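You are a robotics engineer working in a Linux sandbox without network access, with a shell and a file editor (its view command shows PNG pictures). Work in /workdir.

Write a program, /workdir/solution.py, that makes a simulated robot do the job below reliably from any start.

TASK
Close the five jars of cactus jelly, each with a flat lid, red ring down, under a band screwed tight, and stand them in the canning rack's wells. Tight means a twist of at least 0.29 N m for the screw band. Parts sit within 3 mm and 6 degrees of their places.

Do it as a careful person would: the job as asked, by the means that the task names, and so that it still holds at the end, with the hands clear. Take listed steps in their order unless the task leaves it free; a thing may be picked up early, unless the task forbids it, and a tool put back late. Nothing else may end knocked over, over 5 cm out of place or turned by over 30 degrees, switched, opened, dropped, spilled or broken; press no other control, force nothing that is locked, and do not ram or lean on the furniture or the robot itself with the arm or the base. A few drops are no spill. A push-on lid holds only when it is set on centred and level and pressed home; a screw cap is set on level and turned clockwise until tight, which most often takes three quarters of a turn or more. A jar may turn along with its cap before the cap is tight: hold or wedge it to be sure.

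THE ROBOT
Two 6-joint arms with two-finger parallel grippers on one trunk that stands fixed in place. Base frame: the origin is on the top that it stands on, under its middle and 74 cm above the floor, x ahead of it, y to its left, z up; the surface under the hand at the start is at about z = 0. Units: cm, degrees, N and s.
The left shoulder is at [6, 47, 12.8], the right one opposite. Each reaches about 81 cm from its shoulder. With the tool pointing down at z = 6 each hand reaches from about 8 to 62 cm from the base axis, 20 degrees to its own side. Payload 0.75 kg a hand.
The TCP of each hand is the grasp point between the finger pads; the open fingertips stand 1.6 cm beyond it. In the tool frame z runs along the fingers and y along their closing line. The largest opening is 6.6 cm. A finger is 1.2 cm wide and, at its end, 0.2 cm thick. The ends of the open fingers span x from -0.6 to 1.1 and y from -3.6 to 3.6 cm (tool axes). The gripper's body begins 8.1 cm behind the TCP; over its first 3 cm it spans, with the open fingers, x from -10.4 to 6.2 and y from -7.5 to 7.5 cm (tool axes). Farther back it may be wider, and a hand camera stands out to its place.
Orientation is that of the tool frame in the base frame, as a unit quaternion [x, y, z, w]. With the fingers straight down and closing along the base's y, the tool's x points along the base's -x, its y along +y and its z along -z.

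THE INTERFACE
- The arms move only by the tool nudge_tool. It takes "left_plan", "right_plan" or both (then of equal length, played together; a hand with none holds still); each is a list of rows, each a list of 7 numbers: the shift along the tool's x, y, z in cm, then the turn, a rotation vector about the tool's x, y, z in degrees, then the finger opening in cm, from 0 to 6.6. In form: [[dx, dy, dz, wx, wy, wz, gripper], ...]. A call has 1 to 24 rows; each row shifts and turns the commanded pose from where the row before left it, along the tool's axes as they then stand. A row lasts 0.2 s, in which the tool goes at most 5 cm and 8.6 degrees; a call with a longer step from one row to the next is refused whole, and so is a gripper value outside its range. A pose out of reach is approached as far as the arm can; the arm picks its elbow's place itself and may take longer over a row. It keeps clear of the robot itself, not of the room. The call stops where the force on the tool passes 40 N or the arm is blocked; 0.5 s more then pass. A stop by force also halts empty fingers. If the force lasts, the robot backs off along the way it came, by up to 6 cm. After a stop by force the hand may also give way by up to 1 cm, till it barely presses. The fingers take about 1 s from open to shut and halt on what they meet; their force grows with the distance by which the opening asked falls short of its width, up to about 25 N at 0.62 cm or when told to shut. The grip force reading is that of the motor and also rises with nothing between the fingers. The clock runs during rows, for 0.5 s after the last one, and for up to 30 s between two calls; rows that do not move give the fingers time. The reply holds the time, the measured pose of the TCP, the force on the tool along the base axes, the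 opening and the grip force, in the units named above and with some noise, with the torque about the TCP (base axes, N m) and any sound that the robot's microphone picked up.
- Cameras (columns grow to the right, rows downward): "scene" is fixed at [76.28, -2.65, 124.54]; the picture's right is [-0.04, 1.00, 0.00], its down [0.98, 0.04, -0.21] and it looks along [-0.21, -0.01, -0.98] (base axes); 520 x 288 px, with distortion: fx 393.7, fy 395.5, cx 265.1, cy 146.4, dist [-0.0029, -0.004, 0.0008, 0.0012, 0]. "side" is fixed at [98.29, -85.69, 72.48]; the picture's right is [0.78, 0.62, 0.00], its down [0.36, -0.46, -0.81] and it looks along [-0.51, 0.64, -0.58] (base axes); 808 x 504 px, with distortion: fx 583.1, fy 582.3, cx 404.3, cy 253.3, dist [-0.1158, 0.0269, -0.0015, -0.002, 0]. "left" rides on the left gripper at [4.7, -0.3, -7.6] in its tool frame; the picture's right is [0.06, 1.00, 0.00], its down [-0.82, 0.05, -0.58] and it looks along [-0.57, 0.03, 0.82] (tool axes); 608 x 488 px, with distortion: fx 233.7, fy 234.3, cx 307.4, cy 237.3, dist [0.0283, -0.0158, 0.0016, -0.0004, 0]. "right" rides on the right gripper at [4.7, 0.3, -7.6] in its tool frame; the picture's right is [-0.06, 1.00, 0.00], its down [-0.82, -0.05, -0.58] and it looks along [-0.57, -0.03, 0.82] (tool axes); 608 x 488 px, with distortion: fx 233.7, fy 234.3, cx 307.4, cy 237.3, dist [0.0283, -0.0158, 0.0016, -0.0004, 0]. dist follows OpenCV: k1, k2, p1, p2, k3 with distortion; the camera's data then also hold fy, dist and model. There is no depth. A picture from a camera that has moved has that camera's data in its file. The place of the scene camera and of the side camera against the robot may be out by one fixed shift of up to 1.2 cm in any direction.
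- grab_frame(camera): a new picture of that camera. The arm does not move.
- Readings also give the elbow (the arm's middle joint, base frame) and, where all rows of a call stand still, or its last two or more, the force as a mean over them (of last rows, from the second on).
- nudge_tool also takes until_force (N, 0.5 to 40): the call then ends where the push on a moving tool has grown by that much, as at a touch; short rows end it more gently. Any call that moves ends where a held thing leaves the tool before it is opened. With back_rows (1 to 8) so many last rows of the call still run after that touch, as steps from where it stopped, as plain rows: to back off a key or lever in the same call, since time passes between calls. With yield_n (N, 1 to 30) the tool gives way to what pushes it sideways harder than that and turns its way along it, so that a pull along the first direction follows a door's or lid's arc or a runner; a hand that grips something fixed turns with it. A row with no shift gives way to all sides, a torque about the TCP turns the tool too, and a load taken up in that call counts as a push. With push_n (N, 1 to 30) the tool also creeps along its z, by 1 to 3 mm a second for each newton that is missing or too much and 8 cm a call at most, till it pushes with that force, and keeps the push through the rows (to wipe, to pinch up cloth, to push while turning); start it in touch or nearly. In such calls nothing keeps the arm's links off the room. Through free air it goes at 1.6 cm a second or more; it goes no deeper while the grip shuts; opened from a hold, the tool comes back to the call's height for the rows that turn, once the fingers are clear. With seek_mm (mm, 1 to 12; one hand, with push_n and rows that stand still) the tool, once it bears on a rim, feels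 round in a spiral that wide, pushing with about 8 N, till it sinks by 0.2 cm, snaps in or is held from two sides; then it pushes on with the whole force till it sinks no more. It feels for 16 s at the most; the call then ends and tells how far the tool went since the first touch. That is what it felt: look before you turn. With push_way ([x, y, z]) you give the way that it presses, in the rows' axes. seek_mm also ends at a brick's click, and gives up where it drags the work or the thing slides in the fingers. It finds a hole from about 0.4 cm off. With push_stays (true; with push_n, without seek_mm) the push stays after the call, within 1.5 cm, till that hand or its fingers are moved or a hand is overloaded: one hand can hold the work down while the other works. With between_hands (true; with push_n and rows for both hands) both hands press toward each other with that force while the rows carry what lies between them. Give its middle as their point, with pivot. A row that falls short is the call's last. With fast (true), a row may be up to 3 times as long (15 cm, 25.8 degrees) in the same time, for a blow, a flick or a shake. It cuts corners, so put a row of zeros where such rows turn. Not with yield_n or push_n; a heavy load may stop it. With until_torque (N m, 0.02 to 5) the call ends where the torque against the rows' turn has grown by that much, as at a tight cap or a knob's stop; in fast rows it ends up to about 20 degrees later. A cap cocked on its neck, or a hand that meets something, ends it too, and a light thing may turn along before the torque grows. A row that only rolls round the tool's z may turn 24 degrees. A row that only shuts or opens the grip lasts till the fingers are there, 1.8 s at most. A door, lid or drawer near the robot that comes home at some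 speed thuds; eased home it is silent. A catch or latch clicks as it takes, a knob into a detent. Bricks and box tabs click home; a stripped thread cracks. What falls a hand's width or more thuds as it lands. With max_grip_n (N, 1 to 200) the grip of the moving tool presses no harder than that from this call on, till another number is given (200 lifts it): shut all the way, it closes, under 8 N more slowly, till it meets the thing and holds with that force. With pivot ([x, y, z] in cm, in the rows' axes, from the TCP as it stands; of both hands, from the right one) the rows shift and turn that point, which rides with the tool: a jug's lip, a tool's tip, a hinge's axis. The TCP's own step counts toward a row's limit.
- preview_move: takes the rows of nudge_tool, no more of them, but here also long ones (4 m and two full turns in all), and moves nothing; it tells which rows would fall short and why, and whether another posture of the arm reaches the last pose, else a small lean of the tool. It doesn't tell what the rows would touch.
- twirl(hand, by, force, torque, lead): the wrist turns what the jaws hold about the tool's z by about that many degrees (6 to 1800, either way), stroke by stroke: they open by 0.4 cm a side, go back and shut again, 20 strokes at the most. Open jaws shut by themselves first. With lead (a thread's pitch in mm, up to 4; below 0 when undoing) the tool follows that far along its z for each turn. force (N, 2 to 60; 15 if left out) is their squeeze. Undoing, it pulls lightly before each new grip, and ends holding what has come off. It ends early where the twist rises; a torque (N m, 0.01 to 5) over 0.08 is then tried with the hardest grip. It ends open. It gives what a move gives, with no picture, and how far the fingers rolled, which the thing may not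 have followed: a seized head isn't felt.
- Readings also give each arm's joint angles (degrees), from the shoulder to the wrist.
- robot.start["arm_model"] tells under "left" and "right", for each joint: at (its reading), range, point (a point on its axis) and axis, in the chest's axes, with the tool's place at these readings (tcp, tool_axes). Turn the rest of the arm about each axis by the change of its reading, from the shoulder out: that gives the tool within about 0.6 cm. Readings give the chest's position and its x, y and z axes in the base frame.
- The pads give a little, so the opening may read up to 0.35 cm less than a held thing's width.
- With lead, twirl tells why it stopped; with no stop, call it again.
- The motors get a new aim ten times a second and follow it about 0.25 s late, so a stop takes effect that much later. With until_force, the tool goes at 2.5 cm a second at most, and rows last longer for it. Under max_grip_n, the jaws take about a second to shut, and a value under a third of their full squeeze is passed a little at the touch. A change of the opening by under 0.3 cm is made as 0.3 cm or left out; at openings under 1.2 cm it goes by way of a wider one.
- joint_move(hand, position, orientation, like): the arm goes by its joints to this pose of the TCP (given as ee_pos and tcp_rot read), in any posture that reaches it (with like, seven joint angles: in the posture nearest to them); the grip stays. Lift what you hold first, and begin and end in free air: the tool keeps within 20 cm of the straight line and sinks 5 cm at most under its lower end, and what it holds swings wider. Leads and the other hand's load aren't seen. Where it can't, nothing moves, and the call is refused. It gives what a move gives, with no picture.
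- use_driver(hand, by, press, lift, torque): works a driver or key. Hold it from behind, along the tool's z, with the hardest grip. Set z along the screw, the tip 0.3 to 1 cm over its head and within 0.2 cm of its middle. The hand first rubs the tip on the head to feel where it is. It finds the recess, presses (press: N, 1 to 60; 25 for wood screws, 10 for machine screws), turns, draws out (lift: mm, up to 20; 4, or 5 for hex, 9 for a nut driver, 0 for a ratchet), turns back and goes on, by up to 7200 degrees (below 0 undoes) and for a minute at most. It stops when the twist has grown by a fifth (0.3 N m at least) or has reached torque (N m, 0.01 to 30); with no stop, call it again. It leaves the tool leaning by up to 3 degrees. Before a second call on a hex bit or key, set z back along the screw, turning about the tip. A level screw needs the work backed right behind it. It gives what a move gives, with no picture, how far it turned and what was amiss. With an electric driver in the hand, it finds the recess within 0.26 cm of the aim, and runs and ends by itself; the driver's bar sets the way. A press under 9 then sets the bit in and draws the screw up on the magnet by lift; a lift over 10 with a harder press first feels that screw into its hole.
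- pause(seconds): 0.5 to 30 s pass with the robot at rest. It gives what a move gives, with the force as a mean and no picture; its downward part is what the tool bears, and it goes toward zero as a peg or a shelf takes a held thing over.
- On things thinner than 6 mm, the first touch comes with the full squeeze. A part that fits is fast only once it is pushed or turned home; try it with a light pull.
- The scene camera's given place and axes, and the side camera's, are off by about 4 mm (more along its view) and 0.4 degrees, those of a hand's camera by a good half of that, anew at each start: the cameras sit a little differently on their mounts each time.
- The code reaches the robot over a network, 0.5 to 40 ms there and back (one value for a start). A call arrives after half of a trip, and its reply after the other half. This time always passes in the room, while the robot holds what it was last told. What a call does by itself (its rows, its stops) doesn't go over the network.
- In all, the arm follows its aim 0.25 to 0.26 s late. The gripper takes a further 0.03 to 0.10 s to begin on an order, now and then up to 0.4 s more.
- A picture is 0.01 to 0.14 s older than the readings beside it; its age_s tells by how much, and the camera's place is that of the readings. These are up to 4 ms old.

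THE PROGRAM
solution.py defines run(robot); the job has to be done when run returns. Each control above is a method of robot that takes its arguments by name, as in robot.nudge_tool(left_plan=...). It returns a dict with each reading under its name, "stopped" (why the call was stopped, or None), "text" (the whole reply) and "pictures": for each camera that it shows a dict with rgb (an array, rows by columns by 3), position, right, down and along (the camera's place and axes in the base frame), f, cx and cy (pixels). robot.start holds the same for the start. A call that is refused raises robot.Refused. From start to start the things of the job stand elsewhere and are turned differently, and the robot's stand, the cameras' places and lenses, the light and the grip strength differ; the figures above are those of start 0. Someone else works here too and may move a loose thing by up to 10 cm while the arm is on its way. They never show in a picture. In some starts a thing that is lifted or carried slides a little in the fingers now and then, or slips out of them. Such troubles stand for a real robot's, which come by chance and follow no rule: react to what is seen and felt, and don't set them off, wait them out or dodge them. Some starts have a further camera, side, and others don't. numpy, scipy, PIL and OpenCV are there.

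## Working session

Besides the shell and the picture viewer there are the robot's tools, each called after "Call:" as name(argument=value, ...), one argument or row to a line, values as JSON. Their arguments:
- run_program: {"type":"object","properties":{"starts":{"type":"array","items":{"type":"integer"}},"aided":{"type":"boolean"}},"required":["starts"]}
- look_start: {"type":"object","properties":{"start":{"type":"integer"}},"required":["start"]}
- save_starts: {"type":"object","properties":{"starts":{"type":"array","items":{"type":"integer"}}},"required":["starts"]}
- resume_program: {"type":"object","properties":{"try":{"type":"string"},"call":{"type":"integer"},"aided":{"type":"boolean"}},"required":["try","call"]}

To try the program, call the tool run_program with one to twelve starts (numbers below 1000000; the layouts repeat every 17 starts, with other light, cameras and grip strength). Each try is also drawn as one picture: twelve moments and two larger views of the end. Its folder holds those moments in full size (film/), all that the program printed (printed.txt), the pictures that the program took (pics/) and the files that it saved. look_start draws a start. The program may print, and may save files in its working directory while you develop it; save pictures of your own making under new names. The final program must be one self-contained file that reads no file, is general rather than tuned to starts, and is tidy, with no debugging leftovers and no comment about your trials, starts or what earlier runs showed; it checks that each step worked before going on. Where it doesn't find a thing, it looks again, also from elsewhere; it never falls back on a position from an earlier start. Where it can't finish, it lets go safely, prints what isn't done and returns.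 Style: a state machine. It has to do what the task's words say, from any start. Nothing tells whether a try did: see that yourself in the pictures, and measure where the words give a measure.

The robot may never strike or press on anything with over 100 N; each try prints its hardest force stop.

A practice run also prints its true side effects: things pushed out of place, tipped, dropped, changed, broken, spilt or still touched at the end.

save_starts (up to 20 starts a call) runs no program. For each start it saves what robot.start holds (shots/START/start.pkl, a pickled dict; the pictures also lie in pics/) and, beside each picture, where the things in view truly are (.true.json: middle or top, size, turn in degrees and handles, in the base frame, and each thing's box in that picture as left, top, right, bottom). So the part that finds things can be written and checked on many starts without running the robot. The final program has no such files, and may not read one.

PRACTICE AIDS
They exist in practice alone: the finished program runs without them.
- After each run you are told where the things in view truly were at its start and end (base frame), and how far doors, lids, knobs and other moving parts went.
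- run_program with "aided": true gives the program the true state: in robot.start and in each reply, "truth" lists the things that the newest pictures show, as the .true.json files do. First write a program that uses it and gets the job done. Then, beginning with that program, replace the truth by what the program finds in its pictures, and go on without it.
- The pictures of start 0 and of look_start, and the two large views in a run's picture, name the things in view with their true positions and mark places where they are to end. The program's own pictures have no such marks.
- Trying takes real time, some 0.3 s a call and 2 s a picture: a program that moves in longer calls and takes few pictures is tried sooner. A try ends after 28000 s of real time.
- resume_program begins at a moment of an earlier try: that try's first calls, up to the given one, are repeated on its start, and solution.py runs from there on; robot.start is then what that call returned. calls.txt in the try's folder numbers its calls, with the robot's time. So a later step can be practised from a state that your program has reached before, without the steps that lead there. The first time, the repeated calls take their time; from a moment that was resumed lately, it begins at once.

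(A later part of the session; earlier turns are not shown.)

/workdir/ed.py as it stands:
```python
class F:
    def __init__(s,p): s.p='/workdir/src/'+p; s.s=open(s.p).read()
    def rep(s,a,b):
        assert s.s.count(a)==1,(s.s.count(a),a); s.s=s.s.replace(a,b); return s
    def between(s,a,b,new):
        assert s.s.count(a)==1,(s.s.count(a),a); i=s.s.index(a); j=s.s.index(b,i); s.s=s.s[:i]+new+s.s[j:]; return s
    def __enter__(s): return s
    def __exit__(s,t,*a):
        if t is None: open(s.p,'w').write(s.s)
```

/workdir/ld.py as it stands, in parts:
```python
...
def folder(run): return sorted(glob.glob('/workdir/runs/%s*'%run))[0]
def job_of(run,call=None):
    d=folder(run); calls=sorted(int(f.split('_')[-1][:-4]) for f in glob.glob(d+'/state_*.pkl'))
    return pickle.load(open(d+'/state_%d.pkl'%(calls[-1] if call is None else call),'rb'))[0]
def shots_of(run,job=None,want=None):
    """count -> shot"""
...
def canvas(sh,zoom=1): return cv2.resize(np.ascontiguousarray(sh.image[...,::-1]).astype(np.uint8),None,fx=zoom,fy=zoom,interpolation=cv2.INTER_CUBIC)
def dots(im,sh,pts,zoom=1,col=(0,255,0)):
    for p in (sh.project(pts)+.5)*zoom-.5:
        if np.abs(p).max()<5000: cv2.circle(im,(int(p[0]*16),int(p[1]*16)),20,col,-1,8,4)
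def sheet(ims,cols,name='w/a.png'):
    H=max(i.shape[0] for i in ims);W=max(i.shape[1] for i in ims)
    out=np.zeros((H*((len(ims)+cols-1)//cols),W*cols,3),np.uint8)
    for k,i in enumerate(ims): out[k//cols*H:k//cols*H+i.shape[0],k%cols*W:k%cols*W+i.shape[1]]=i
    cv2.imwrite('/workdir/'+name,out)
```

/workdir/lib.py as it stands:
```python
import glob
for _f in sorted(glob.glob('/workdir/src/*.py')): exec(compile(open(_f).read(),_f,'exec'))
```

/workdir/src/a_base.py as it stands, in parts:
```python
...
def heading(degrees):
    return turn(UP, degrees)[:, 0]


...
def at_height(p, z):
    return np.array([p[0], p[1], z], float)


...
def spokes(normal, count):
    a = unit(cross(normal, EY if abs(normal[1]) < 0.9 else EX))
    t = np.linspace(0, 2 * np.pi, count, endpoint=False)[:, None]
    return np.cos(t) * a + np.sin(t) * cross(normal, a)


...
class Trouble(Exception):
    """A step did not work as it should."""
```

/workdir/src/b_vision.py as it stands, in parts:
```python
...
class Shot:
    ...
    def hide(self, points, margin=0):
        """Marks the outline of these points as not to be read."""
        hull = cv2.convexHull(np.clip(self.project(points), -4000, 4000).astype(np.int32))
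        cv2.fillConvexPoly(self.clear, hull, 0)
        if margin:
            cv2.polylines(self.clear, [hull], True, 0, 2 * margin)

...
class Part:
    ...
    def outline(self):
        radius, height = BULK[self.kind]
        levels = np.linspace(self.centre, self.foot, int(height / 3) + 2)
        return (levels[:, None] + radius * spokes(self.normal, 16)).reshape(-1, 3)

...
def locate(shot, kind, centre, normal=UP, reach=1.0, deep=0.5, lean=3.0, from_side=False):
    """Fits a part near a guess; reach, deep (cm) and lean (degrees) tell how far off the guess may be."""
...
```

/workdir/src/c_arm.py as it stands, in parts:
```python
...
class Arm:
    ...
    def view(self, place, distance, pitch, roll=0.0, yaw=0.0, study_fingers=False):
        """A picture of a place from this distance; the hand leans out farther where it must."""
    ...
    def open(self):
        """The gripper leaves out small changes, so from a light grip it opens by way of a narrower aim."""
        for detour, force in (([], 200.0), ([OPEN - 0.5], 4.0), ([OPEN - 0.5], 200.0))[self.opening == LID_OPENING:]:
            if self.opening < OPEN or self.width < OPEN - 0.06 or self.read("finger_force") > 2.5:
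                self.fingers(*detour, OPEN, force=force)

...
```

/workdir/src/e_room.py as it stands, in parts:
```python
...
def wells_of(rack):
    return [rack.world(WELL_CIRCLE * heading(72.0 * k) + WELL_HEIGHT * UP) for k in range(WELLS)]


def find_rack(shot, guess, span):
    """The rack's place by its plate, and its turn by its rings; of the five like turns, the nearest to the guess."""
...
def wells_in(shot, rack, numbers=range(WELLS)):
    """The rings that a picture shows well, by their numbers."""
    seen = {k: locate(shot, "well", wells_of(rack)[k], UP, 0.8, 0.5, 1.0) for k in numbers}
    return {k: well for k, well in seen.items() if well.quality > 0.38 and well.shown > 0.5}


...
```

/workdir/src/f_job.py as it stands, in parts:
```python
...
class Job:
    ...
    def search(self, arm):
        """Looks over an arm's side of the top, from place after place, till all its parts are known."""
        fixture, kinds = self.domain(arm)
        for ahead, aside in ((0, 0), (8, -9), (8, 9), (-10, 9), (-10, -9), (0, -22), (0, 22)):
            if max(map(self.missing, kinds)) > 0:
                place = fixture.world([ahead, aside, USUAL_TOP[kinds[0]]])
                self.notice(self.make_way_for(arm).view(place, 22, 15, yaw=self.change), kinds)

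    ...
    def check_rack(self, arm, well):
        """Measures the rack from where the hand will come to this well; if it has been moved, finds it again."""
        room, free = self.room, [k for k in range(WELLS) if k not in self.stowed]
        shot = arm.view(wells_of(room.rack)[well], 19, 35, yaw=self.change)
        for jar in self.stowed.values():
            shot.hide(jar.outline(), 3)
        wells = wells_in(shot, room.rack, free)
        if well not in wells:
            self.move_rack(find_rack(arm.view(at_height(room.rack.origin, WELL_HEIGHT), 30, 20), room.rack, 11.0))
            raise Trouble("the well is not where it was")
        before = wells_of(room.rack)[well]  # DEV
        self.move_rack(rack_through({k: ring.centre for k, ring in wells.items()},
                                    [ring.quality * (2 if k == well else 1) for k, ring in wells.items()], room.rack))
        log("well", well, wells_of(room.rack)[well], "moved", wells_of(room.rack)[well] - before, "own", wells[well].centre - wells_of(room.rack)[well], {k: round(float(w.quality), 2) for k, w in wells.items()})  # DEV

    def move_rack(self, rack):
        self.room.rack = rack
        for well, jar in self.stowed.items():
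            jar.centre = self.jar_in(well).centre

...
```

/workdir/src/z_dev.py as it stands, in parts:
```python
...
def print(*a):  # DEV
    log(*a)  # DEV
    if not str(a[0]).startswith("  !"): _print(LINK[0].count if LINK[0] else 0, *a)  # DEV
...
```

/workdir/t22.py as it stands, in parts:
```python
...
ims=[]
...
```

```bash
cd /workdir && cat runs/072_start1/log.txt; ls runs/072_start1/pics; grep -n "well\|plan" runs/062_start1/log.txt | cut -c1-200 | head; cat t22.py; cat > t40.py <<'E'
from ld import *
job=job_of('062_start1',314); print(job.room.rack.origin,job.room.rack.yaw,wells_of(job.room.rack))
S=shots_of('072_start1'); ims=[]
for c,sh in S.items():
    im=canvas(sh,1.4)
    for k,w in enumerate(wells_of(job.room.rack)):
        s=locate(sh,'well',w,UP,0.8,0.5,1.0); print(c,k,s.centre-w,s.quality,s.shown); dots(im,sh,w+3.75*spokes(UP,30),1.4)
    ims.append(im)
sheet(ims,2)
E
python t40.py
```

```text
357_left.json
357_left.png
359_left.json
359_left.png
361_left.json
361_left.png
155:314 plan 0.34 0 right 55.0
156:317 well 0 [ 57.73 -15.34   3.65] moved [0.12 0.01 0.  ] own [ 0.03  0.01 -0.17] {0: 0.55, 1: 0.75, 2: 0.55}
443:1059 plan 0.58 0 right 55.0
444:1062 well 0 [ 57.47 -15.48   3.65] moved [-0.26 -0.14  0.  ] own [-0.    0.04  0.07] {0: 0.51, 1: 0.69, 2: 0.63}
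661:1558 plan 0.14 0 right 55.0
662:1561 well 0 [ 57.52 -15.4    3.65] moved [0.06 0.08 0.  ] own [ 0.02  0.02 -0.04] {0: 0.5, 1: 0.77, 2: 0.62}
from ld import *
import sys
ims=[]
for spec in sys.argv[2:]:
    run,calls=spec.split(':'); S=shots_of(run,None,lambda c,h:str(c) in calls.split(','))
    for c in calls.split(','):
        sh=S[int(c)]; im=canvas(sh)
        if sh.held: draw(sh,sh.held.kind,sh.held.moved(*sh.tool),im)
        cv2.putText(im,run+':'+c,(3,14),0,0.5,(0,255,0),1); ims.append(im)
sheet(ims,int(sys.argv[1]))
[ 50.92 -10.38   0.  ] -36.59694438250664 [array([ 57.61, -15.34,   3.65]), array([57.71, -5.55,  3.65]), array([48.43, -2.43,  3.65]), array([ 42.59, -10.29,   3.65]), array([ 48.26, -18.27,   3.65])]
316 0 [-0.06 -0.08  0.03] 0.6386138613861386 1.0
316 1 [ 0.23 -0.23 -0.21] 0.5968586387434555 0.9455445544554455
316 2 [-0.   -0.05  0.  ] 0.3415841584158416 1.0
316 3 [-0.04  0.14  0.22] 0.4752475247524752 1.0
316 4 [-0.08 -0.02  0.09] 0.8482142857142857 0.5544554455445545
318 0 [-0.21  0.13  0.07] 0.6039603960396039 1.0
318 1 [-0.01 -0.04 -0.08] 0.599009900990099 1.0
318 2 [ 0.19 -0.05 -0.34] 0.5 0.7326732673267327
318 3 [-0.03  0.09  0.08] 0.46534653465346537 1.0
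318 4 [-0.1  -0.02 -0.03] 0.6633663366336634 1.0cat: runs/072_start1/log.txt: No such file or directory
```

View /workdir/w/a.png

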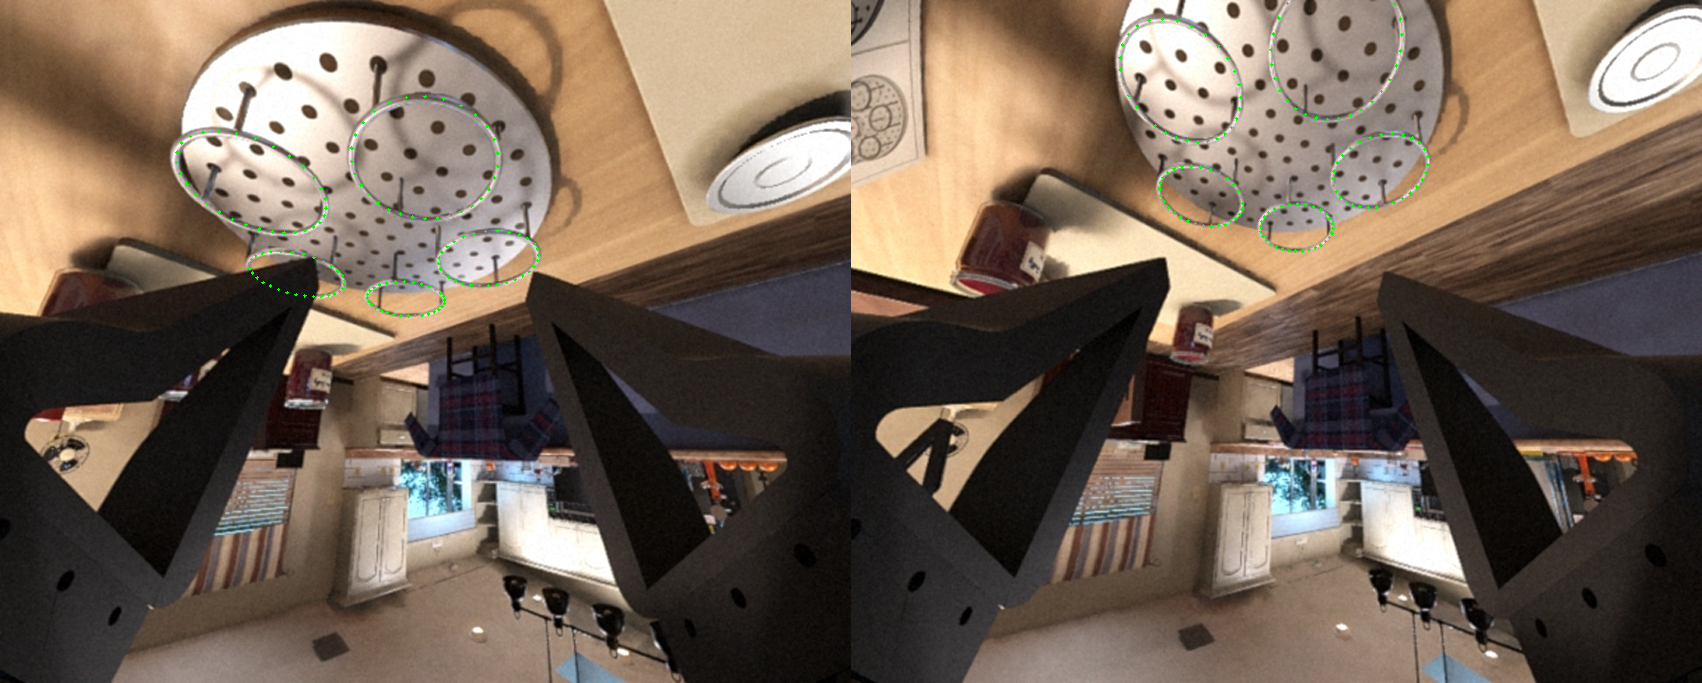

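```bash
cd /workdir && cat > t40.py <<'E'
from ld import *
import re
rng=np.random.default_rng(0); good=[];bad=[]
for run in ['062_start1','062_start2','062_start3','062_start5','062_start6','062_start8']:
    job=job_of(run); calls=[(int(l.split()[0]),int(l.split()[2]),re.search(r'\{.*\}',l).group(0)) for l in open(folder(run)+'/log.txt') if re.match(r'\d+ well \d',l)]
    S=shots_of(run,None,lambda c,h:c in [x[0] for x in calls])
    for c,k,q in calls:
        sh=S[c]; w=wells_of(job.room.rack)[k]
        b=[locate(sh,'well',w+rng.uniform(2.5,6)*heading(rng.uniform(0,360)),UP,0.8,0.5,1.0).quality for _ in range(12)]
        print(run,c,k,q,'false',np.sort(b)[-3:]); sh.slope_cache.clear()
E
OMP_NUM_THREADS=1 python t40.py
```

```text
062_start1 317 0 {0: 0.55, 1: 0.75, 2: 0.55} false [0.17 0.23 0.31]
062_start1 1062 0 {0: 0.51, 1: 0.69, 2: 0.63} false [0.16 0.2  0.22]
062_start1 1561 0 {0: 0.5, 1: 0.77, 2: 0.62} false [0.17 0.19 0.19]
062_start2 207 1 {0: 0.71, 1: 0.63} false [0.24 0.25 0.31]
062_start2 417 1 {0: 0.73, 1: 0.48} false [0.27 0.28 0.28]
062_start2 461 1 {1: 0.49, 2: 0.72} false [0.16 0.21 0.23]
062_start2 697 1 {1: 0.45, 2: 0.47} false [0.19 0.2  0.24]
062_start5 223 0 {0: 0.53, 3: 0.76, 4: 0.81} false [0.18 0.19 0.21]
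062_start5 257 0 {0: 0.55, 3: 0.76, 4: 0.83} false [0.21 0.23 0.23]
062_start5 296 0 {0: 0.5, 3: 0.7, 4: 0.75} false [0.18 0.18 0.19]
062_start5 532 4 {1: 0.56, 4: 0.44} false [0.18 0.19 0.22]
062_start5 719 3 {3: 0.63} false [0.2  0.2  0.22]
062_start5 746 3 {3: 0.64} false [0.22 0.22 0.23]
062_start5 774 3 {3: 0.65} false [0.2  0.21 0.21]
062_start5 800 3 {3: 0.64} false [0.2  0.21 0.22]
062_start5 828 3 {3: 0.6} false [0.22 0.23 0.26]
062_start5 882 3 {3: 0.66} false [0.19 0.2  0.21]
062_start5 908 3 {3: 0.6} false [0.17 0.18 0.23]
062_start5 957 3 {3: 0.64} false [0.19 0.2  0.2 ]
062_start5 983 3 {3: 0.68} false [0.22 0.22 0.24]
062_start5 1036 3 {3: 0.68} false [0.19 0.2  0.21]
062_start5 1060 3 {3: 0.61} false [0.2  0.21 0.21]
062_start5 1121 3 {3: 0.61} false [0.18 0.21 0.23]
062_start6 258 0 {0: 0.58, 1: 0.69} false [0.19 0.19 0.3 ]
062_start6 458 1 {1: 0.56, 3: 0.56, 4: 0.62} false [0.17 0.18 0.2 ]
062_start6 482 1 {1: 0.58, 3: 0.55, 4: 0.63} false [0.21 0.27 0.27]
062_start6 506 1 {1: 0.61, 4: 0.62} false [0.22 0.22 0.23]
062_start6 699 4 {2: 0.72, 3: 0.67, 4: 0.75} false [0.19 0.19 0.19]
062_start6 925 3 {2: 0.53, 3: 0.54} false [0.18 0.19 0.19]
062_start6 982 3 {3: 0.44} false [0.18 0.19 0.23]
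062_start6 1296 3 {3: 0.53} false [0.16 0.21 0.23]
062_start8 356 0 {0: 0.58, 3: 0.6, 4: 0.71} false [0.19 0.19 0.25]
062_start8 384 4 {0: 0.72, 1: 0.65, 4: 0.54} false [0.2  0.21 0.24]
062_start8 569 0 {0: 0.57, 3: 0.65} false [0.2  0.21 0.22]
062_start8 595 0 {0: 0.61, 3: 0.61} false [0.21 0.22 0.23]
062_start8 797 0 {0: 0.6, 3: 0.65} false [0.2  0.2  0.22]
062_start8 824 0 {0: 0.65, 3: 0.65} false [0.23 0.25 0.33]
062_start8 850 0 {0: 0.56, 3: 0.52} false [0.17 0.18 0.19]
062_start8 880 0 {0: 0.64, 3: 0.68} false [0.2  0.22 0.24]
062_start8 904 0 {0: 0.59} false [0.22 0.22 0.23]
062_start8 934 0 {0: 0.56, 2: 0.66, 3: 0.65} false [0.21 0.24 0.25]
062_start8 961 0 {0: 0.61, 3: 0.61} false [0.18 0.19 0.19]
```

```bash
cd /workdir && python - <<'E'
from ed import F
with F('f_job.py') as f:
    f.between("        shot = arm.view(wells_of(room.rack)[well], 19, 35","        before = wells_of(",'''        for distance, pitch, yaw in ((19, 35, 0), (22, 40, 15), (16, 45, -15)):
            shot = arm.view(wells_of(room.rack)[well], distance, pitch, yaw=yaw + self.change)
            for jar in (self.work, *self.stowed.values()):
                shot.hide(jar.outline(), 3)
            wells = wells_in(shot, room.rack, free)
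            if well in wells or len(wells) > 2:
                break
        else:
            self.move_rack(find_rack(arm.view(at_height(room.rack.origin, WELL_HEIGHT), 30, 20), room.rack, 11.0))
            raise Trouble("the well is not where it was")
''')
    f.rep(""""own", wells[well].centre - wells_of(room.rack)[well], ""","""well in wells and wells[well].centre - wells_of(room.rack)[well], """)
E
```

```text
(no output)
```

Call:
resume_program(
  try="062_start1",
  call=314,
  aided=true,
)

```text
start 1: the program ran to its end; ended at 629 s after 157 calls; force stops 0; side effects: cj band1 is still touched; picture: runs/073_start1/film.png
truly, at the start (base frame, cm): canning rack middle [51.0, -10.0, 1.9], turned 90.0 degrees; jelly jar middle [47.8, -53.2, 5.8], turned 123.0 degrees; flat lid middle [63.2, 10.9, 2.4], turned 89.0 degrees; jelly jar middle [63.3, -47.1, 5.8], turned 151.0 degrees; flat lid middle [63.4, 21.3, 2.4], turned 89.0 degrees; jelly jar middle [51.7, -39.6, 5.8], turned 93.0 degrees; flat lid middle [63.6, 31.7, 2.4], turned 89.0 degrees; jelly jar middle [37.9, -53.9, 5.8], turned -5.0 degrees; flat lid middle [63.8, 42.1, 2.4], turned 89.0 degrees; jelly jar middle [36.1, -38.5, 5.8], turned 103.0 degrees; flat lid middle [52.3, 16.4, 2.4], turned 89.0 degrees; screw band middle [39.3, 8.8, 1.8], turned 162.0 degrees; screw band middle [36.3, 21.0, 1.8], turned -144.0 degrees; screw band middle [41.6, 32.2, 1.8], turned 89.0 degrees; screw band middle [42.0, 47.5, 1.7], turned -160.0 degrees; screw band middle [52.7, 37.2, 1.8], turned 89.0 degrees
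truly, at the end (base frame, cm): canning rack middle [51.0, -10.0, 1.9], turned 90.0 degrees; jelly jar middle [47.8, -53.2, 5.8], turned 123.0 degrees; flat lid middle [63.1, 10.9, 2.4], turned 89.0 degrees; jelly jar middle [63.3, -47.1, 5.8], turned 151.0 degrees; flat lid middle [63.4, 21.3, 2.4], turned 89.0 degrees; jelly jar middle [48.2, -1.6, 9.5], turned 86.0 degrees; flat lid middle [63.6, 31.7, 2.4], turned 89.0 degrees; jelly jar middle [37.9, -53.9, 5.8], turned -5.0 degrees; flat lid middle [63.9, 42.1, 2.4], turned 89.0 degrees; jelly jar middle [36.1, -38.5, 5.8], turned 103.0 degrees; flat lid middle [48.8, -2.4, 14.2], turned 64.0 degrees; screw band middle [49.7, 25.6, 1.8], turned -172.0 degrees; screw band middle [48.7, -2.3, 13.8], turned 64.0 degrees; screw band middle [41.6, 32.2, 1.8], turned 89.0 degrees; screw band middle [42.0, 47.5, 1.7], turned -160.0 degrees; screw band middle [52.8, 37.2, 1.8], turned 89.0 degrees
```

```bash
cd /workdir && cut -c1-220 runs/073_start1/log.txt
```

```text
318 well 2 [48.57 -2.45  3.65] moved [ 0.14 -0.02  0.  ] [-0.05  0.01 -0.08] {0: 0.52, 1: 0.55, 2: 0.45, 3: 0.57, 4: 0.79}
321 closed [-0.04  0.07 -0.07] q 0.69 1.00
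324 closed [ 0.03 -0.04 -0.05] q 0.81 0.64
332 at [-0.08 -0.04  0.15] [ 1.1 -0.6  2.7]
337 == off 0 0
343   over  foot [-0.05 -0.02  0.82] F [-6.  1. -8.] w 6.23 true [0.1 0.1 0.9] tilt 0 rack [51.0, -10.0, 1.9, 90.0]
345   down  foot [-0.01 -0.   -1.27] F [ 1. -1. -0.] w 6.23 true [ 0.1  0.1 -1.2] tilt 2 rack [51.0, -10.0, 1.9, 90.0]
346 == off 0.3 0
353   over  foot [ 0.33 -0.03  0.92] F [ 4. -1. -4.] w 6.23 true [0.5 0.1 1. ] tilt 1 rack [51.0, -10.0, 1.9, 90.0]
355   down  foot [ 0.28 -0.07 -1.35] F [ 2. -1. -0.] w 6.23 true [ 0.3  0.1 -1.4] tilt 3 rack [51.0, -10.0, 1.9, 90.0]
356 == off -0.3 0
359   over  foot [-0.28  0.    0.8 ] F [-8.  1. -8.] w 6.23 true [-0.2  0.2  0.9] tilt 3 rack [51.0, -10.0, 1.9, 90.0]
361   down  foot [-0.37 -0.03 -1.05] F [ 2. -1. -1.] w 6.23 true [-0.2  0.1 -1. ] tilt 0 rack [51.0, -10.0, 1.9, 90.0]
362 == off 0 0.3
368   over  foot [-0.    0.31  0.84] F [ 7.  0. -5.] w 6.23 true [0.3 0.4 0.9] tilt 1 rack [51.0, -10.0, 1.9, 90.0]
370   down  foot [ 0.    0.02 -1.19] F [-1. -1. -0.] w 6.21 true [ 0.1  0.2 -1.2] tilt 1 rack [51.0, -10.0, 1.9, 90.0]
371 == off 0 -0.3
378   over  foot [ 0.   -0.27  0.71] F [11. -0. -3.] w 6.21 true [ 0.2 -0.2  0.6] tilt 1 rack [51.0, -10.0, 1.9, 90.0]
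380   down  foot [ 0.02 -0.14 -1.3 ] F [-4.  0. -3.] w 6.21 true [ 0.1 -0.  -1.4] tilt 1 rack [51.0, -10.0, 1.9, 90.0]
381 == off 0.55 0
387   over  foot [0.52 0.   0.77] F [-4. -0. -6.] w 6.21 true [0.6 0.2 0.7] tilt 1 rack [51.0, -10.0, 1.9, 90.0]
389   down  foot [ 0.66 -0.06 -1.08] F [ 1.  0. -1.] w 6.21 true [ 0.5  0.1 -1. ] tilt 5 rack [51.0, -10.0, 1.9, 90.0]
390 == off -0.55 0
397   over  foot [-0.58 -0.04  0.67] F [ 9.  0. -4.] w 6.21 true [-0.7  0.1  0.6] tilt 5 rack [51.0, -10.0, 1.9, 90.0]
399   down  foot [-0.06  0.01 -0.13] F [-1. -1.  4.] w 6.21 true [-0.4  0.1 -0. ] tilt 6 rack [51.0, -10.0, 1.9, 90.0]
400 == off 0 0.55
406   over  foot [-0.05  0.53  0.82] F [-11.  -1.  -7.] w 6.21 true [-0.4  0.7  0.9] tilt 8 rack [51.0, -10.0, 1.9, 90.0]
408   down  foot [ 0.4  -0.12 -0.59] F [ 4. -1.  2.] w 6.21 true [ 0.1  0.  -0.5] tilt 6 rack [51.0, -10.0, 1.9, 90.0]
409 == off 0 -0.55
416   over  foot [ 0.2  -0.5   1.06] F [ 9. -0. -3.] w 6.21 true [-0.1 -0.3  1.2] tilt 7 rack [51.0, -10.0, 1.9, 90.0]
418   down  foot [ 0.   -0.28 -1.37] F [ 2.  1. -1.] w 6.21 true [ 0.1 -0.1 -1.4] tilt 2 rack [51.0, -10.0, 1.9, 90.0]
419 == off 0 0
425   over  foot [-0.02  0.02  0.82] F [-4. -0. -8.] w 6.21 true [0.1 0.2 0.9] tilt 2 rack [51.0, -10.0, 1.9, 90.0]
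427   down  foot [ 0.16 -0.03 -0.87] F [ 2. -1. -1.] w 6.21 true [ 0.3  0.1 -0.8] tilt 2 rack [51.0, -10.0, 1.9, 90.0]
428 == off 0.8 0
435   over  foot [ 0.76 -0.01  0.75] F [ 0.  1. -5.] w 6.21 true [0.8 0.1 0.7] tilt 2 rack [51.0, -10.0, 1.9, 90.0]
437   down  foot [ 0.82 -0.09 -1.64] F [-3.  0. -1.] w 6.21 true [ 0.6  0.1 -1.5] tilt 7 rack [51.0, -10.0, 1.9, 90.0]
438 == off -0.8 0
445   over  foot [-0.67 -0.05  0.85] F [12.  0. -4.] w 6.21 true [-0.9  0.1  1. ] tilt 7 rack [51.0, -10.0, 1.9, 90.0]
447   down  foot [-0.32 -0.02 -0.13] F [ 4. -0.  4.] w 6.21 true [-0.8  0.1 -0. ] tilt 7 rack [51.0, -10.0, 1.9, 90.0]
448 == off 0 0.8
451   over  foot [-0.01  0.79  0.79] F [12. -0. -2.] w 6.21 true [-0.5  0.9  1. ] tilt 9 rack [51.0, -10.0, 1.9, 90.0]
453   down  foot [0.59 0.64 0.04] F [-5. -2.  5.] w 6.21 true [-0.1  0.8  0.1] tilt 9 rack [51.0, -10.0, 1.9, 90.0]
454 == off 0 -0.8
460   over  foot [-0.03 -0.87  0.5 ] F [11. -1. -3.] w 6.21 true [-0.6 -0.7  0.6] tilt 11 rack [51.0, -10.0, 1.9, 90.0]
462   down  foot [ 0.45 -0.49 -0.27] F [-0.  1.  4.] w 6.19 true [-0.3 -0.3 -0.1] tilt 10 rack [51.0, -10.0, 1.9, 90.0]
463 == off 0 0
468   over  foot [-0.04  0.03  0.83] F [ 2.  0. -5.] w 6.19 true [-0.7  0.1  1. ] tilt 11 rack [51.0, -10.0, 1.9, 90.0]
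470   down  foot [ 0.44 -0.03 -0.38] F [ 2. -2.  4.] w 6.19 true [-0.4  0.2 -0.3] tilt 11 rack [51.0, -10.0, 1.9, 90.0]
```

```bash
cd /workdir && for s in 1 2 3 5 6 8; do echo "--- $s"; grep "Trouble" runs/062_start$s/log.txt | cut -c1-90 | tr '\n' ';' | sed 's/Trouble: //g; s/the //g'; echo; done; grep -h -A3 "== set_band" runs/062_start*/log.txt | grep -c "under it"; for s in 1 2 3 5 6 8; do echo "--- $s"; awk '/== set_band/{f=1} f&&/^[0-9]+ top /{print; f=0}' runs/062_start$s/log.txt | cut -c1-170; done
```

```text
--- 1
329 stopped in row 4 (right hand): held thing left tool;335 jar in work is not seen;339 jar in work is not seen;343 jar in work is not seen;405 jar in work is not seen;409 jar in work is not seen;413 jar in work is not seen;417 jar in work is not seen;481 fingers have missed lid;533 fingers have missed lid;580 stopped in row 15 (left hand): held thing left tool;630 fingers have missed lid;680 fingers have missed lid;727 stopped in row 1 (left hand): held thing left tool;765 lid is not where it was;836 stopped in row 1 (left hand): force on tool passed its limit at 47 N ;878 stopped in row 8 (left hand): force on tool passed its limit at 40 N ;1076 stopped in row 3 (right hand): held thing left tool;1082 jar in work is not seen;1086 jar in work is not seen;1090 jar in work is not seen;1123 lid is not where it was;1158 jar is not where it was;1198 fingers have missed jar's neck;1292 band is not where it was;1574 stopped in row 4 (right hand): held thing left tool;1580 jar in work is not seen;1584 jar in work is not seen;1588 jar in work is not seen;1640 stopped in row 1 (right hand): force on tool passed its limit at 40 ;1644 stopped in row 1 (right hand): force on tool passed its limit at 40 ;1648 stopped in row 1 (right hand): force on tool passed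 its limit at 41 ;1652 stopped in row 1 (right hand): force on tool passed its limit at 44 ;1656 stopped in row 1 (right hand): force on tool passed its limit at 40 ;1665 stopped in row 1 (right hand): force on tool passed its limit at 40 ;
--- 2
229 stopped in row 10 (right hand): held thing left tool;236 closed jar stands askew;240 jar in work is not seen;244 jar in work is not seen;437 jar has not gone into its ring;457 well is not where it was;474 stopped in row 6 (right hand): held thing left tool;480 jar in work is not seen;523 stopped in row 17 (right hand): held thing left tool;723 jar has not gone into its ring;
--- 3
111 jar is not where it was;118 jar is not where it was;127 jar is not where it was;136 jar is not where it was;143 stopped in row 4 (left hand): held thing left tool;158 lid is not where it was;180 lid is not where it was;200 lid is not where it was;212 lid is not where it was;
--- 5
79 stopped in row 5 (right hand): held thing left tool;242 closed jar does not sit in fingers as it should;280 jar has not gone into its ring;369 fingers have missed lid;452 jar in work is not seen;571 jar is not where it was;732 left hand does not reach [ 46. -21.  14.];759 left hand does not reach [ 46. -21.  14.];786 left hand does not reach [ 47. -21.  14.];814 left hand does not reach [ 46. -21.  14.];842 left hand does not reach [ 47. -21.  14.];894 left hand does not reach [ 47. -21.  14.];919 left hand does not reach [ 46. -21.  14.];969 left hand does not reach [ 47. -21.  14.];997 left hand does not reach [ 47. -21.  14.];1046 left hand does not reach [ 46. -21.  14.];1071 left hand does not reach [ 47. -21.  14.];1133 left hand does not reach [ 47. -21.  14.];
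--- 6
113 fingers have missed lid;469 left hand does not reach [56. -3. 14.];493 left hand does not reach [56. -3. 14.];546 jar is not where it was;947 jar has not gone into its ring;994 left hand does not reach [ 43. -12.  14.];1013 jar in work is not seen;1017 jar in work is not seen;1082 fingers have missed lid;1120 lid is not where it was;
--- 8
195 fingers have missed band's wall;241 band is not where it was;276 band is not where it was;369 left hand does not reach [63. -7. 14.];580 left hand does not reach [63. -7. 14.];610 left hand does not reach [63. -7. 14.];626 jar in work is not seen;630 jar in work is not seen;809 left hand does not reach [63. -7. 14.];836 left hand does not reach [63. -7. 14.];865 left hand does not reach [63. -7. 14.];890 left hand does not reach [63. -7. 14.];917 left hand does not reach [63. -7. 14.];945 left hand does not reach [63. -7. 14.];974 left hand does not reach [63. -7. 14.];988 jar in work is not seen;1059 jar is not where it was;1098 jar is not where it was;1135 jar is not where it was;1175 jar is not where it was;1196 stopped in row 4 (left hand): force on tool passed its limit at 42 N;1241 stopped in row 5 (left hand): force on tool passed its limit at 40 N;1290 stopped in row 5 (left hand): force on tool passed its limit at 40 N;1339 stopped in row 1 (left hand): force on tool passed its limit at 41 N;1424 fingers have missed lid;1467 band is not where it was;1508 stopped in row 2 (left hand): force on tool passed its limit at 49 N;1563 fingers have missed lid;1614 stopped in row 5 (left hand): held thing left tool;1669 jar is not where it was;1690 stopped in row 5 (left hand): force on tool passed its limit at 41 N;1765 fingers have missed lid;1811 fingers have missed lid;1870 jar is not where it was;1907 jar is not where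 it was;1927 stopped in row 4 (left hand): held thing left tool;1966 lid is not where it was;2054 fingers have missed lid;2100 fingers have missed lid;2145 stopped in row 4 (left hand): held thing left tool;2195 a part is missing;
20
--- 1
164 top band [40.   10.35 11.74] lean 0.2 q 0.69 1.00 | true [39.8, 10.5, 10.8] d [ 0.2  -0.15  0.11] tilt 0
944 top band [40.29 10.79 11.94] lean 1.8 q 0.64 1.00 | true [40.1, 10.9, 10.8] d [ 0.2  -0.09  0.31] tilt 0
1362 top band [40.11 10.08 11.97] lean 2.2 q 0.61 1.00 | true [39.9, 10.2, 10.8] d [ 0.22 -0.09  0.34] tilt 0
--- 2
153 top band [45.56 10.65 11.85] lean 0.7 q 0.64 1.00 | true [45.7, 10.1, 10.8] d [-0.15  0.55  0.22] tilt 0
359 top band [45.47 10.74 11.83] lean 0.8 q 0.58 1.00 | true [45.5, 10.2, 10.8] d [-0.04  0.55  0.2 ] tilt 0
636 top band [45.75 10.66 11.81] lean 0.6 q 0.61 1.00 | true [45.8, 10.1, 10.8] d [-0.06  0.57  0.18] tilt 0
--- 3
--- 5
170 top band [39.88 10.57 11.65] lean 1.1 q 0.62 1.00 | true [40.1, 10.7, 10.8] d [-0.23 -0.11  0.02] tilt 0
437 top band [39.9  10.49 12.16] lean 9.1 q 0.47 1.00 | true [40.4, 10.4, 11.0] d [-0.6   0.18  0.34] tilt 16
475 top band [39.49 10.5  11.67] lean 1.2 q 0.66 1.00 | true [39.7, 10.6, 10.8] d [-0.23 -0.09  0.04] tilt 0
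666 top band [39.98 10.69 11.65] lean 1.1 q 0.65 1.00 | true [40.2, 10.8, 10.8] d [-0.24 -0.1   0.02] tilt 0
--- 6
184 top band [38.15 10.83 11.7 ] lean 0.3 q 0.69 1.00 | true [38.0, 11.4, 10.8] d [ 0.14 -0.57  0.07] tilt 0
383 top band [37.94 10.49 11.72] lean 0.3 q 0.71 1.00 | true [37.8, 11.1, 10.8] d [ 0.14 -0.61  0.09] tilt 0
643 top band [37.92 10.97 11.73] lean 0.5 q 0.70 1.00 | true [37.8, 11.6, 10.8] d [ 0.12 -0.64  0.1 ] tilt 0
827 top band [38.12 10.16 11.72] lean 0.4 q 0.65 1.00 | true [38.0, 10.8, 10.8] d [ 0.11 -0.64  0.09] tilt 0
1225 top band [38.3  11.14 11.73] lean 0.5 q 0.67 1.00 | true [38.2, 11.8, 10.8] d [ 0.1  -0.67  0.1 ] tilt 0
--- 8
164 top band [41.6   8.87 10.17] lean 3.6 q 0.37 1.00 | true [40.8, 9.4, 11.0] d [ 0.82 -0.58 -1.66] tilt 19
189 top band [40.14 10.89 11.54] lean 6.4 q 0.49 0.92 | true [39.9, 11.0, 10.6] d [ 0.17 -0.18  0.12] tilt 47
273 top band [41.07  9.79 12.03] lean 3.1 q 0.43 1.00 | true [40.8, 10.1, 10.9] d [ 0.29 -0.36  0.3 ] tilt 14
509 top band [40.96  9.89 11.69] lean 0.9 q 0.67 1.00 | true [40.7, 10.1, 10.8] d [ 0.27 -0.2   0.06] tilt 0
738 top band [41.08  9.81 11.73] lean 0.8 q 0.62 1.00 | true [40.8, 10.0, 10.8] d [ 0.29 -0.18  0.1 ] tilt 0
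```

```bash
cd /workdir && awk '$1>=405 && $1<=453' runs/062_start5/log.txt | cut -c1-190; echo; awk '$1>=125 && $1<=166' runs/062_start8/log.txt | cut -c1-190; echo;  awk '$1>=245 && $1<=277' runs/062_start8/log.txt | cut -c1-190; echo; awk '$1>=100 && $1<=145' runs/062_start3/log.txt | cut -c1-190
```

```text
407 examine band [44.66 23.96  2.88] lean 0.5 q 0.73 1.00 | true [44.8, 24.0, 1.8] d [-0.15 -0.03  0.25] tilt 0
414 hold band q 0.72 0.56 moved [-0.04 -0.03  0.04] 1.5 w 0.76 33.0 ahead/up [-0.57  0.41]
414 hold band [44.5  23.95  6.13] lean 2.2 q 0.72 0.56 | true [44.7, 24.0, 5.1] d [-0.2  -0.02  0.2 ] tilt 1
414 == set_band t 640 real 886
418 hold band q 0.70 0.55 moved [-0.02  0.02  0.11] 1.6 w 0.76 32.9 ahead/up [-0.6   0.42]
418 hold band [40.84  9.7  15.07] lean 1.4 q 0.70 0.55 | true [41.1, 9.8, 14.0] d [-0.24 -0.11  0.24] tilt 1
418 under it [0.02 0.02 0.07] q 0.65 0.33
432 == inspect_station t 659 real 916
437 work shows band off 0.16 rise 1.38 lean 9.1
437 top band [39.9  10.49 12.16] lean 9.1 q 0.47 1.00 | true [40.4, 10.4, 11.0] d [-0.6   0.18  0.34] tilt 16
437 == take_band t 664 real 922
448 hold band q 0.52 0.56 moved [-0.1   0.1   0.19] 1.0 w 0.84 33.0 ahead/up [-0.44  0.63]
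448 hold band [40.1  10.16 15.03] lean 18.2 q 0.52 0.56 | true [40.2, 10.4, 14.0] d [-0.29 -0.07  0.24] tilt 18
448 == inspect_station t 676 real 935
452 Trouble: the jar in work is not seen
452 == regroup t 681 real 943
452 == take_stock t 681 real 943

131 == inspect_station t 209 real 272
133 work shows lid off 0.09 rise 0.22 lean 0.5
133 top lid [40.82  9.61 10.96] lean 0.5 q 0.84 1.00 | true [40.5, 9.9, 10.6] d [ 0.32 -0.29  0.18] tilt 0
133 == take_band t 211 real 276
136 examine band [42.07 21.54  2.77] lean 0.2 q 0.81 0.97 | true [41.8, 21.8, 1.8] d [ 0.27 -0.27  0.14] tilt 0
148 hold band q 0.83 0.56 moved [-0.05  0.07  0.02] 1.1 w 0.75 32.7 ahead/up [-0.58  0.32]
148 hold band [42.11 21.53  5.84] lean 1.1 q 0.83 0.56 | true [41.9, 21.8, 4.9] d [ 0.22 -0.25  0.11] tilt 1
148 == set_band t 227 real 294
152 hold band q 0.79 0.56 moved [-0.    0.01  0.02] 0.5 w 0.75 33.0 ahead/up [-0.59  0.29]
152 hold band [42.06  8.47 15.04] lean 0.7 q 0.79 0.56 | true [41.8, 8.7, 14.1] d [ 0.27 -0.23  0.11] tilt 0
152 under it [0.01 0.01 0.13] q 0.61 0.37
159 == inspect_station t 241 real 318
164 work shows band off 1.07 rise -0.58 lean 3.6
164 top band [41.6   8.87 10.17] lean 3.6 q 0.37 1.00 | true [40.8, 9.4, 11.0] d [ 0.82 -0.58 -1.66] tilt 19
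164 == take_band t 247 real 324

246 work shows lid off 0.01 rise 0.19 lean 0.7
246 top lid [41.35  9.62 10.93] lean 0.7 q 0.89 1.00 | true [41.0, 9.9, 10.6] d [ 0.35 -0.28  0.15] tilt 0
246 == take_band t 351 real 468
248 examine band [50.94 27.48  2.74] lean 0.4 q 0.85 1.00 | true [50.7, 27.7, 1.8] d [ 0.24 -0.21  0.11] tilt 0
256 hold band q 0.84 0.56 moved [-0.26 -0.03  0.08] 0.8 w 0.71 33.2 ahead/up [-0.62  0.42]
256 hold band [50.98 27.31  6.09] lean 1.0 q 0.84 0.56 | true [50.8, 27.6, 5.1] d [ 0.19 -0.27  0.16] tilt 1
256 == set_band t 362 real 480
260 hold band q 0.85 0.56 moved [ 0.01 -0.   -0.01] 0.6 w 0.71 32.6 ahead/up [-0.62  0.37]
260 hold band [42.53  8.52 14.85] lean 0.7 q 0.85 0.56 | true [42.2, 8.8, 13.9] d [ 0.34 -0.27  0.12] tilt 0
260 under it [ 0.02 -0.    0.12] q 0.61 0.35
270 == inspect_station t 379 real 506
273 work shows band off 0.34 rise 1.29 lean 3.1
273 top band [41.07  9.79 12.03] lean 3.1 q 0.43 1.00 | true [40.8, 10.1, 10.9] d [ 0.29 -0.36  0.3 ] tilt 14
273 == tighten t 382 real 510
276 band [ 0.13 -0.06 -0.41] 0.39572192513368987
276 Trouble: the band is not where it was
276 == regroup t 390 real 518
276 == take_stock t 390 real 518

101   ! 101 ["row 1 (row 1: the arm can't take that pose from this posture; short by 0.0 cm and 4.0 degrees)"]
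103 == inspect_station t 188 real 253
109 work shows jar off 7.44 rise -1.05 lean 12.6
109 top jar [42.58  8.64  9.55] lean 12.6 q 0.68 0.64 | true [41.9, 10.1, 5.4] d [ 0.55 -0.42 -0.54] tilt 14
109 == set_lid t 199 real 273
111 hold lid q 0.62 0.94 moved [ 0.12 -0.12  0.04] 0.6 w 6.37 4.0 ahead/up [0.84 0.43]
111 hold lid [43.87  7.62 13.01] lean 0.9 q 0.62 0.94 | true [43.4, 7.6, 12.8] d [0.47 0.03 0.03] tilt 1
111 under it [0.29 0.23 0.22] q 0.30 0.65
111 Trouble: the jar is not where it was
111 == regroup t 202 real 278
112 == take_stock t 204 real 281
114 work shows jar off 0.35 rise 0.43 lean 14.2
114 top jar [42.43  8.96  9.98] lean 14.2 q 0.83 1.00 | true [41.9, 10.1, 5.4] d [ 0.5   0.04 -0.08] tilt 14
114 == next_step t 205 real 284
114 == inspect_station t 205 real 284
116 work shows jar off 0.10 rise -0.32 lean 9.5
116 top jar [42.61  8.73  9.23] lean 9.5 q 0.36 1.00 | true [41.9, 10.1, 5.4] d [ 0.72 -0.58 -0.91] tilt 14
116 == set_lid t 207 real 289
118 hold lid q 0.66 0.94 moved [ 0.01 -0.01 -0.02] 0.2 w 6.37 4.0 ahead/up [0.85 0.43]
118 hold lid [43.58  7.77 12.79] lean 0.2 q 0.66 0.94 | true [43.1, 7.8, 12.6] d [ 0.48 -0.03  0.01] tilt 1
118 under it [ 0.34 -0.21 -0.64] q 0.25 0.66
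118 Trouble: the jar is not where it was
118 == regroup t 209 real 293
119 == take_stock t 211 real 296
123 work shows jar off 0.31 rise 0.90 lean 15.2
123 top jar [42.35  8.91 10.13] lean 15.2 q 0.85 1.00 | true [41.9, 10.1, 5.4] d [0.29 0.06 0.09] tilt 14
123 == next_step t 215 real 305
123 == inspect_station t 215 real 305
125 work shows jar off 0.06 rise -0.14 lean 9.9
125 top jar [42.64  8.69  9.09] lean 9.9 q 0.42 0.99 | true [41.9, 10.1, 5.4] d [ 0.78 -0.59 -1.04] tilt 14
125 == set_lid t 217 real 310
127 hold lid q 0.65 0.94 moved [ 0.01 -0.   -0.01] 0.1 w 6.37 4.5 ahead/up [0.86 0.42]
127 hold lid [43.7   7.7  12.53] lean 0.3 q 0.65 0.94 | true [43.2, 7.7, 12.4] d [ 0.5   0.   -0.05] tilt 0
127 under it [ 0.32 -0.14 -0.42] q 0.28 0.65
127 Trouble: the jar is not where it was
127 == regroup t 220 real 315
128 == take_stock t 221 real 318
132 work shows jar off 0.34 rise 0.95 lean 15.1
132 top jar [42.38  8.91 10.04] lean 15.1 q 0.88 1.00 | true [41.9, 10.1, 5.4] d [0.35 0.06 0.01] tilt 14
132 == next_step t 226 real 327
132 == inspect_station t 226 real 327
134 work shows jar off 0.31 rise 0.88 lean 13.7
134 top jar [42.45  8.93  9.97] lean 13.7 q 0.76 1.00 | true [41.9, 10.1, 5.4] d [ 0.5  -0.03 -0.09] tilt 14
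134 == set_lid t 228 real 331
136 hold lid q 0.71 0.94 moved [-0.    0.    0.01] 0.1 w 6.37 4.3 ahead/up [0.85 0.43]
136 hold lid [43.48  7.89 13.6 ] lean 0.2 q 0.71 0.94 | true [43.0, 7.9, 13.4] d [ 0.48 -0.01  0.02] tilt 1
136 under it [-0.01 -0.07  0.28] q 0.25 0.65
136 Trouble: the jar is not where it was
136 == regroup t 230 real 335
137 == put_aside t 232 real 338
140 hold lid q 0.72 0.94 moved [ 0.01  0.   -0.01] 0.3 w 6.37 4.3 ahead/up [0.86 0.41]
140 hold lid [50.63 22.08  4.56] lean 0.3 q 0.72 0.94 | true [50.1, 22.1, 4.3] d [ 0.52 -0.02  0.08] tilt 0
143   ! stop 143 ['left_ee_pos: [48.8, 23.4, 2.77]', 'left_contact_force: [0.3, 0.4, 1.3]', 'left_gripper_width: 6.28', 'left_elbow: [21.1, 38.8, 38.1]', "left joints allow a turn about the 
143 Trouble: stopped in row 4 (left hand): the held thing left the tool
143 == regroup t 241 real 357
145 == take_stock t 244 real 364
```

```bash
cd /workdir && awk '$1>=70 && $1<=109' runs/062_start3/log.txt | cut -c1-190; grep station runs/062_start3/log.txt | head -2; cat > t41.py <<'E'
from ld import *
ims=[]
for run,calls in (('062_start5',(418,437)),('062_start8',(152,164,260,273))):
    S=shots_of(run,None,lambda c,h:c in calls)
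    for c in calls:
        im=canvas(S[c])[:330,100:500]; im=cv2.resize(im,None,fx=1.5,fy=1.5); cv2.putText(im,run+':%d'%c,(3,14),0,0.5,(0,255,0),1); ims.append(im)
sheet([ims[i] for i in (0,2,4,1,3,5)],3)
E
python t41.py; sed -n '418,434p' runs/062_start5/calls.txt | cut -c1-200
```

```text
70 examine lid [48.7  22.58  2.68] lean 0.6 q 0.75 1.00 | true [48.1, 22.6, 2.4] d [ 0.6  -0.02  0.1 ] tilt 0
73 examine lid [48.69 22.63  2.67] lean 0.3 q 0.73 1.00 | true [48.1, 22.6, 2.4] d [0.59 0.03 0.09] tilt 0
77 hold lid q 0.72 0.94 moved [ 0.03 -0.03  0.07] 0.4 w 6.42 10.8 ahead/up [0.67 0.4 ]
77 hold lid [48.69 22.72  5.67] lean 0.4 q 0.72 0.94 | true [48.1, 22.7, 5.4] d [0.59 0.02 0.09] tilt 0
77 == next_step t 143 real 165
77 == take_jar t 143 real 165
80 examine jar [ 61.85 -28.17  10.52] lean 0.5 q 0.98 1.00 | true [61.6, -28.0, 5.8] d [ 0.29 -0.17 -0.08] tilt 0
83 examine jar [ 61.94 -28.11  10.49] lean 0.3 q 0.79 1.00 | true [61.6, -28.0, 5.8] d [ 0.36 -0.12 -0.11] tilt 0
91 hold jar q 0.39 0.82 moved [-0.24 -0.46  0.16] 1.4 w 6.51 29.6 ahead/up [-0.71  1.1 ]
91 hold jar q 0.38 1.00 moved [ 3.86 -0.72  1.63] 1.3 w 6.51 29.6 ahead/up [3.1  2.56]
91 hold jar q 0.38 0.95 moved [ 0.62 -0.   -0.59] 1.2 w 6.51 29.6 ahead/up [0.56 0.31]
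91 hold jar q 0.21 0.82 moved [-0.14 -0.94 -0.44] 3.4 w 6.51 29.6 ahead/up [-1.08  0.45]
91 hold jar q 0.25 0.78 moved [-0.24 -1.18  0.05] 6.5 w 6.51 29.6 ahead/up [-0.33  0.84]
91 hold jar q 0.20 0.95 moved [ 0.71 -0.3  -1.16] 2.6 w 6.51 29.6 ahead/up [-0.37 -0.39]
91 hold jar [ 61.55 -28.47  13.19] lean 2.0 q 0.39 0.82 | true [61.7, -27.9, 8.5] d [-0.32 -0.6  -0.11] tilt 4
91 == bring_jar t 164 real 200
96 hold jar q 0.34 0.98 moved [0.17 0.39 0.87] 0.9 w 6.51 30.1 ahead/up [-0.32  1.95]
96 hold jar q 0.46 1.00 moved [-0.22  3.9   1.17] 1.3 w 6.51 30.1 ahead/up [2.85 2.25]
96 hold jar [41.64 20.01 14.57] lean 1.1 q 0.46 1.00 | true [41.5, 17.0, 8.4] d [0.13 3.1  1.37] tilt 3
101   ! 101 ["row 1 (row 1: the arm can't take that pose from this posture; short by 0.0 cm and 4.0 degrees)"]
103 == inspect_station t 188 real 253
109 work shows jar off 7.44 rise -1.05 lean 12.6
109 top jar [42.58  8.64  9.55] lean 12.6 q 0.68 0.64 | true [41.9, 10.1, 5.4] d [ 0.55 -0.42 -0.54] tilt 14
109 == set_lid t 199 real 273
51 == choose_station t 110 real 121
51 station [41.93 16.06  1.  ] 15
418 646.2 s grab_frame
419 647.7 s nudge_tool
420 648.4 s nudge_tool
421 649.2 s nudge_tool
422 649.9 s nudge_tool
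423 650.7 s nudge_tool
424 651.6 s nudge_tool
425 653.0 s nudge_tool
426 653.8 s nudge_tool
427 654.5 s nudge_tool
428 655.2 s nudge_tool
429 656.0 s nudge_tool
430 656.8 s nudge_tool
431 657.7 s nudge_tool
432 659.0 s nudge_tool
433 660.4 s nudge_tool
434 662.2 s nudge_tool
```

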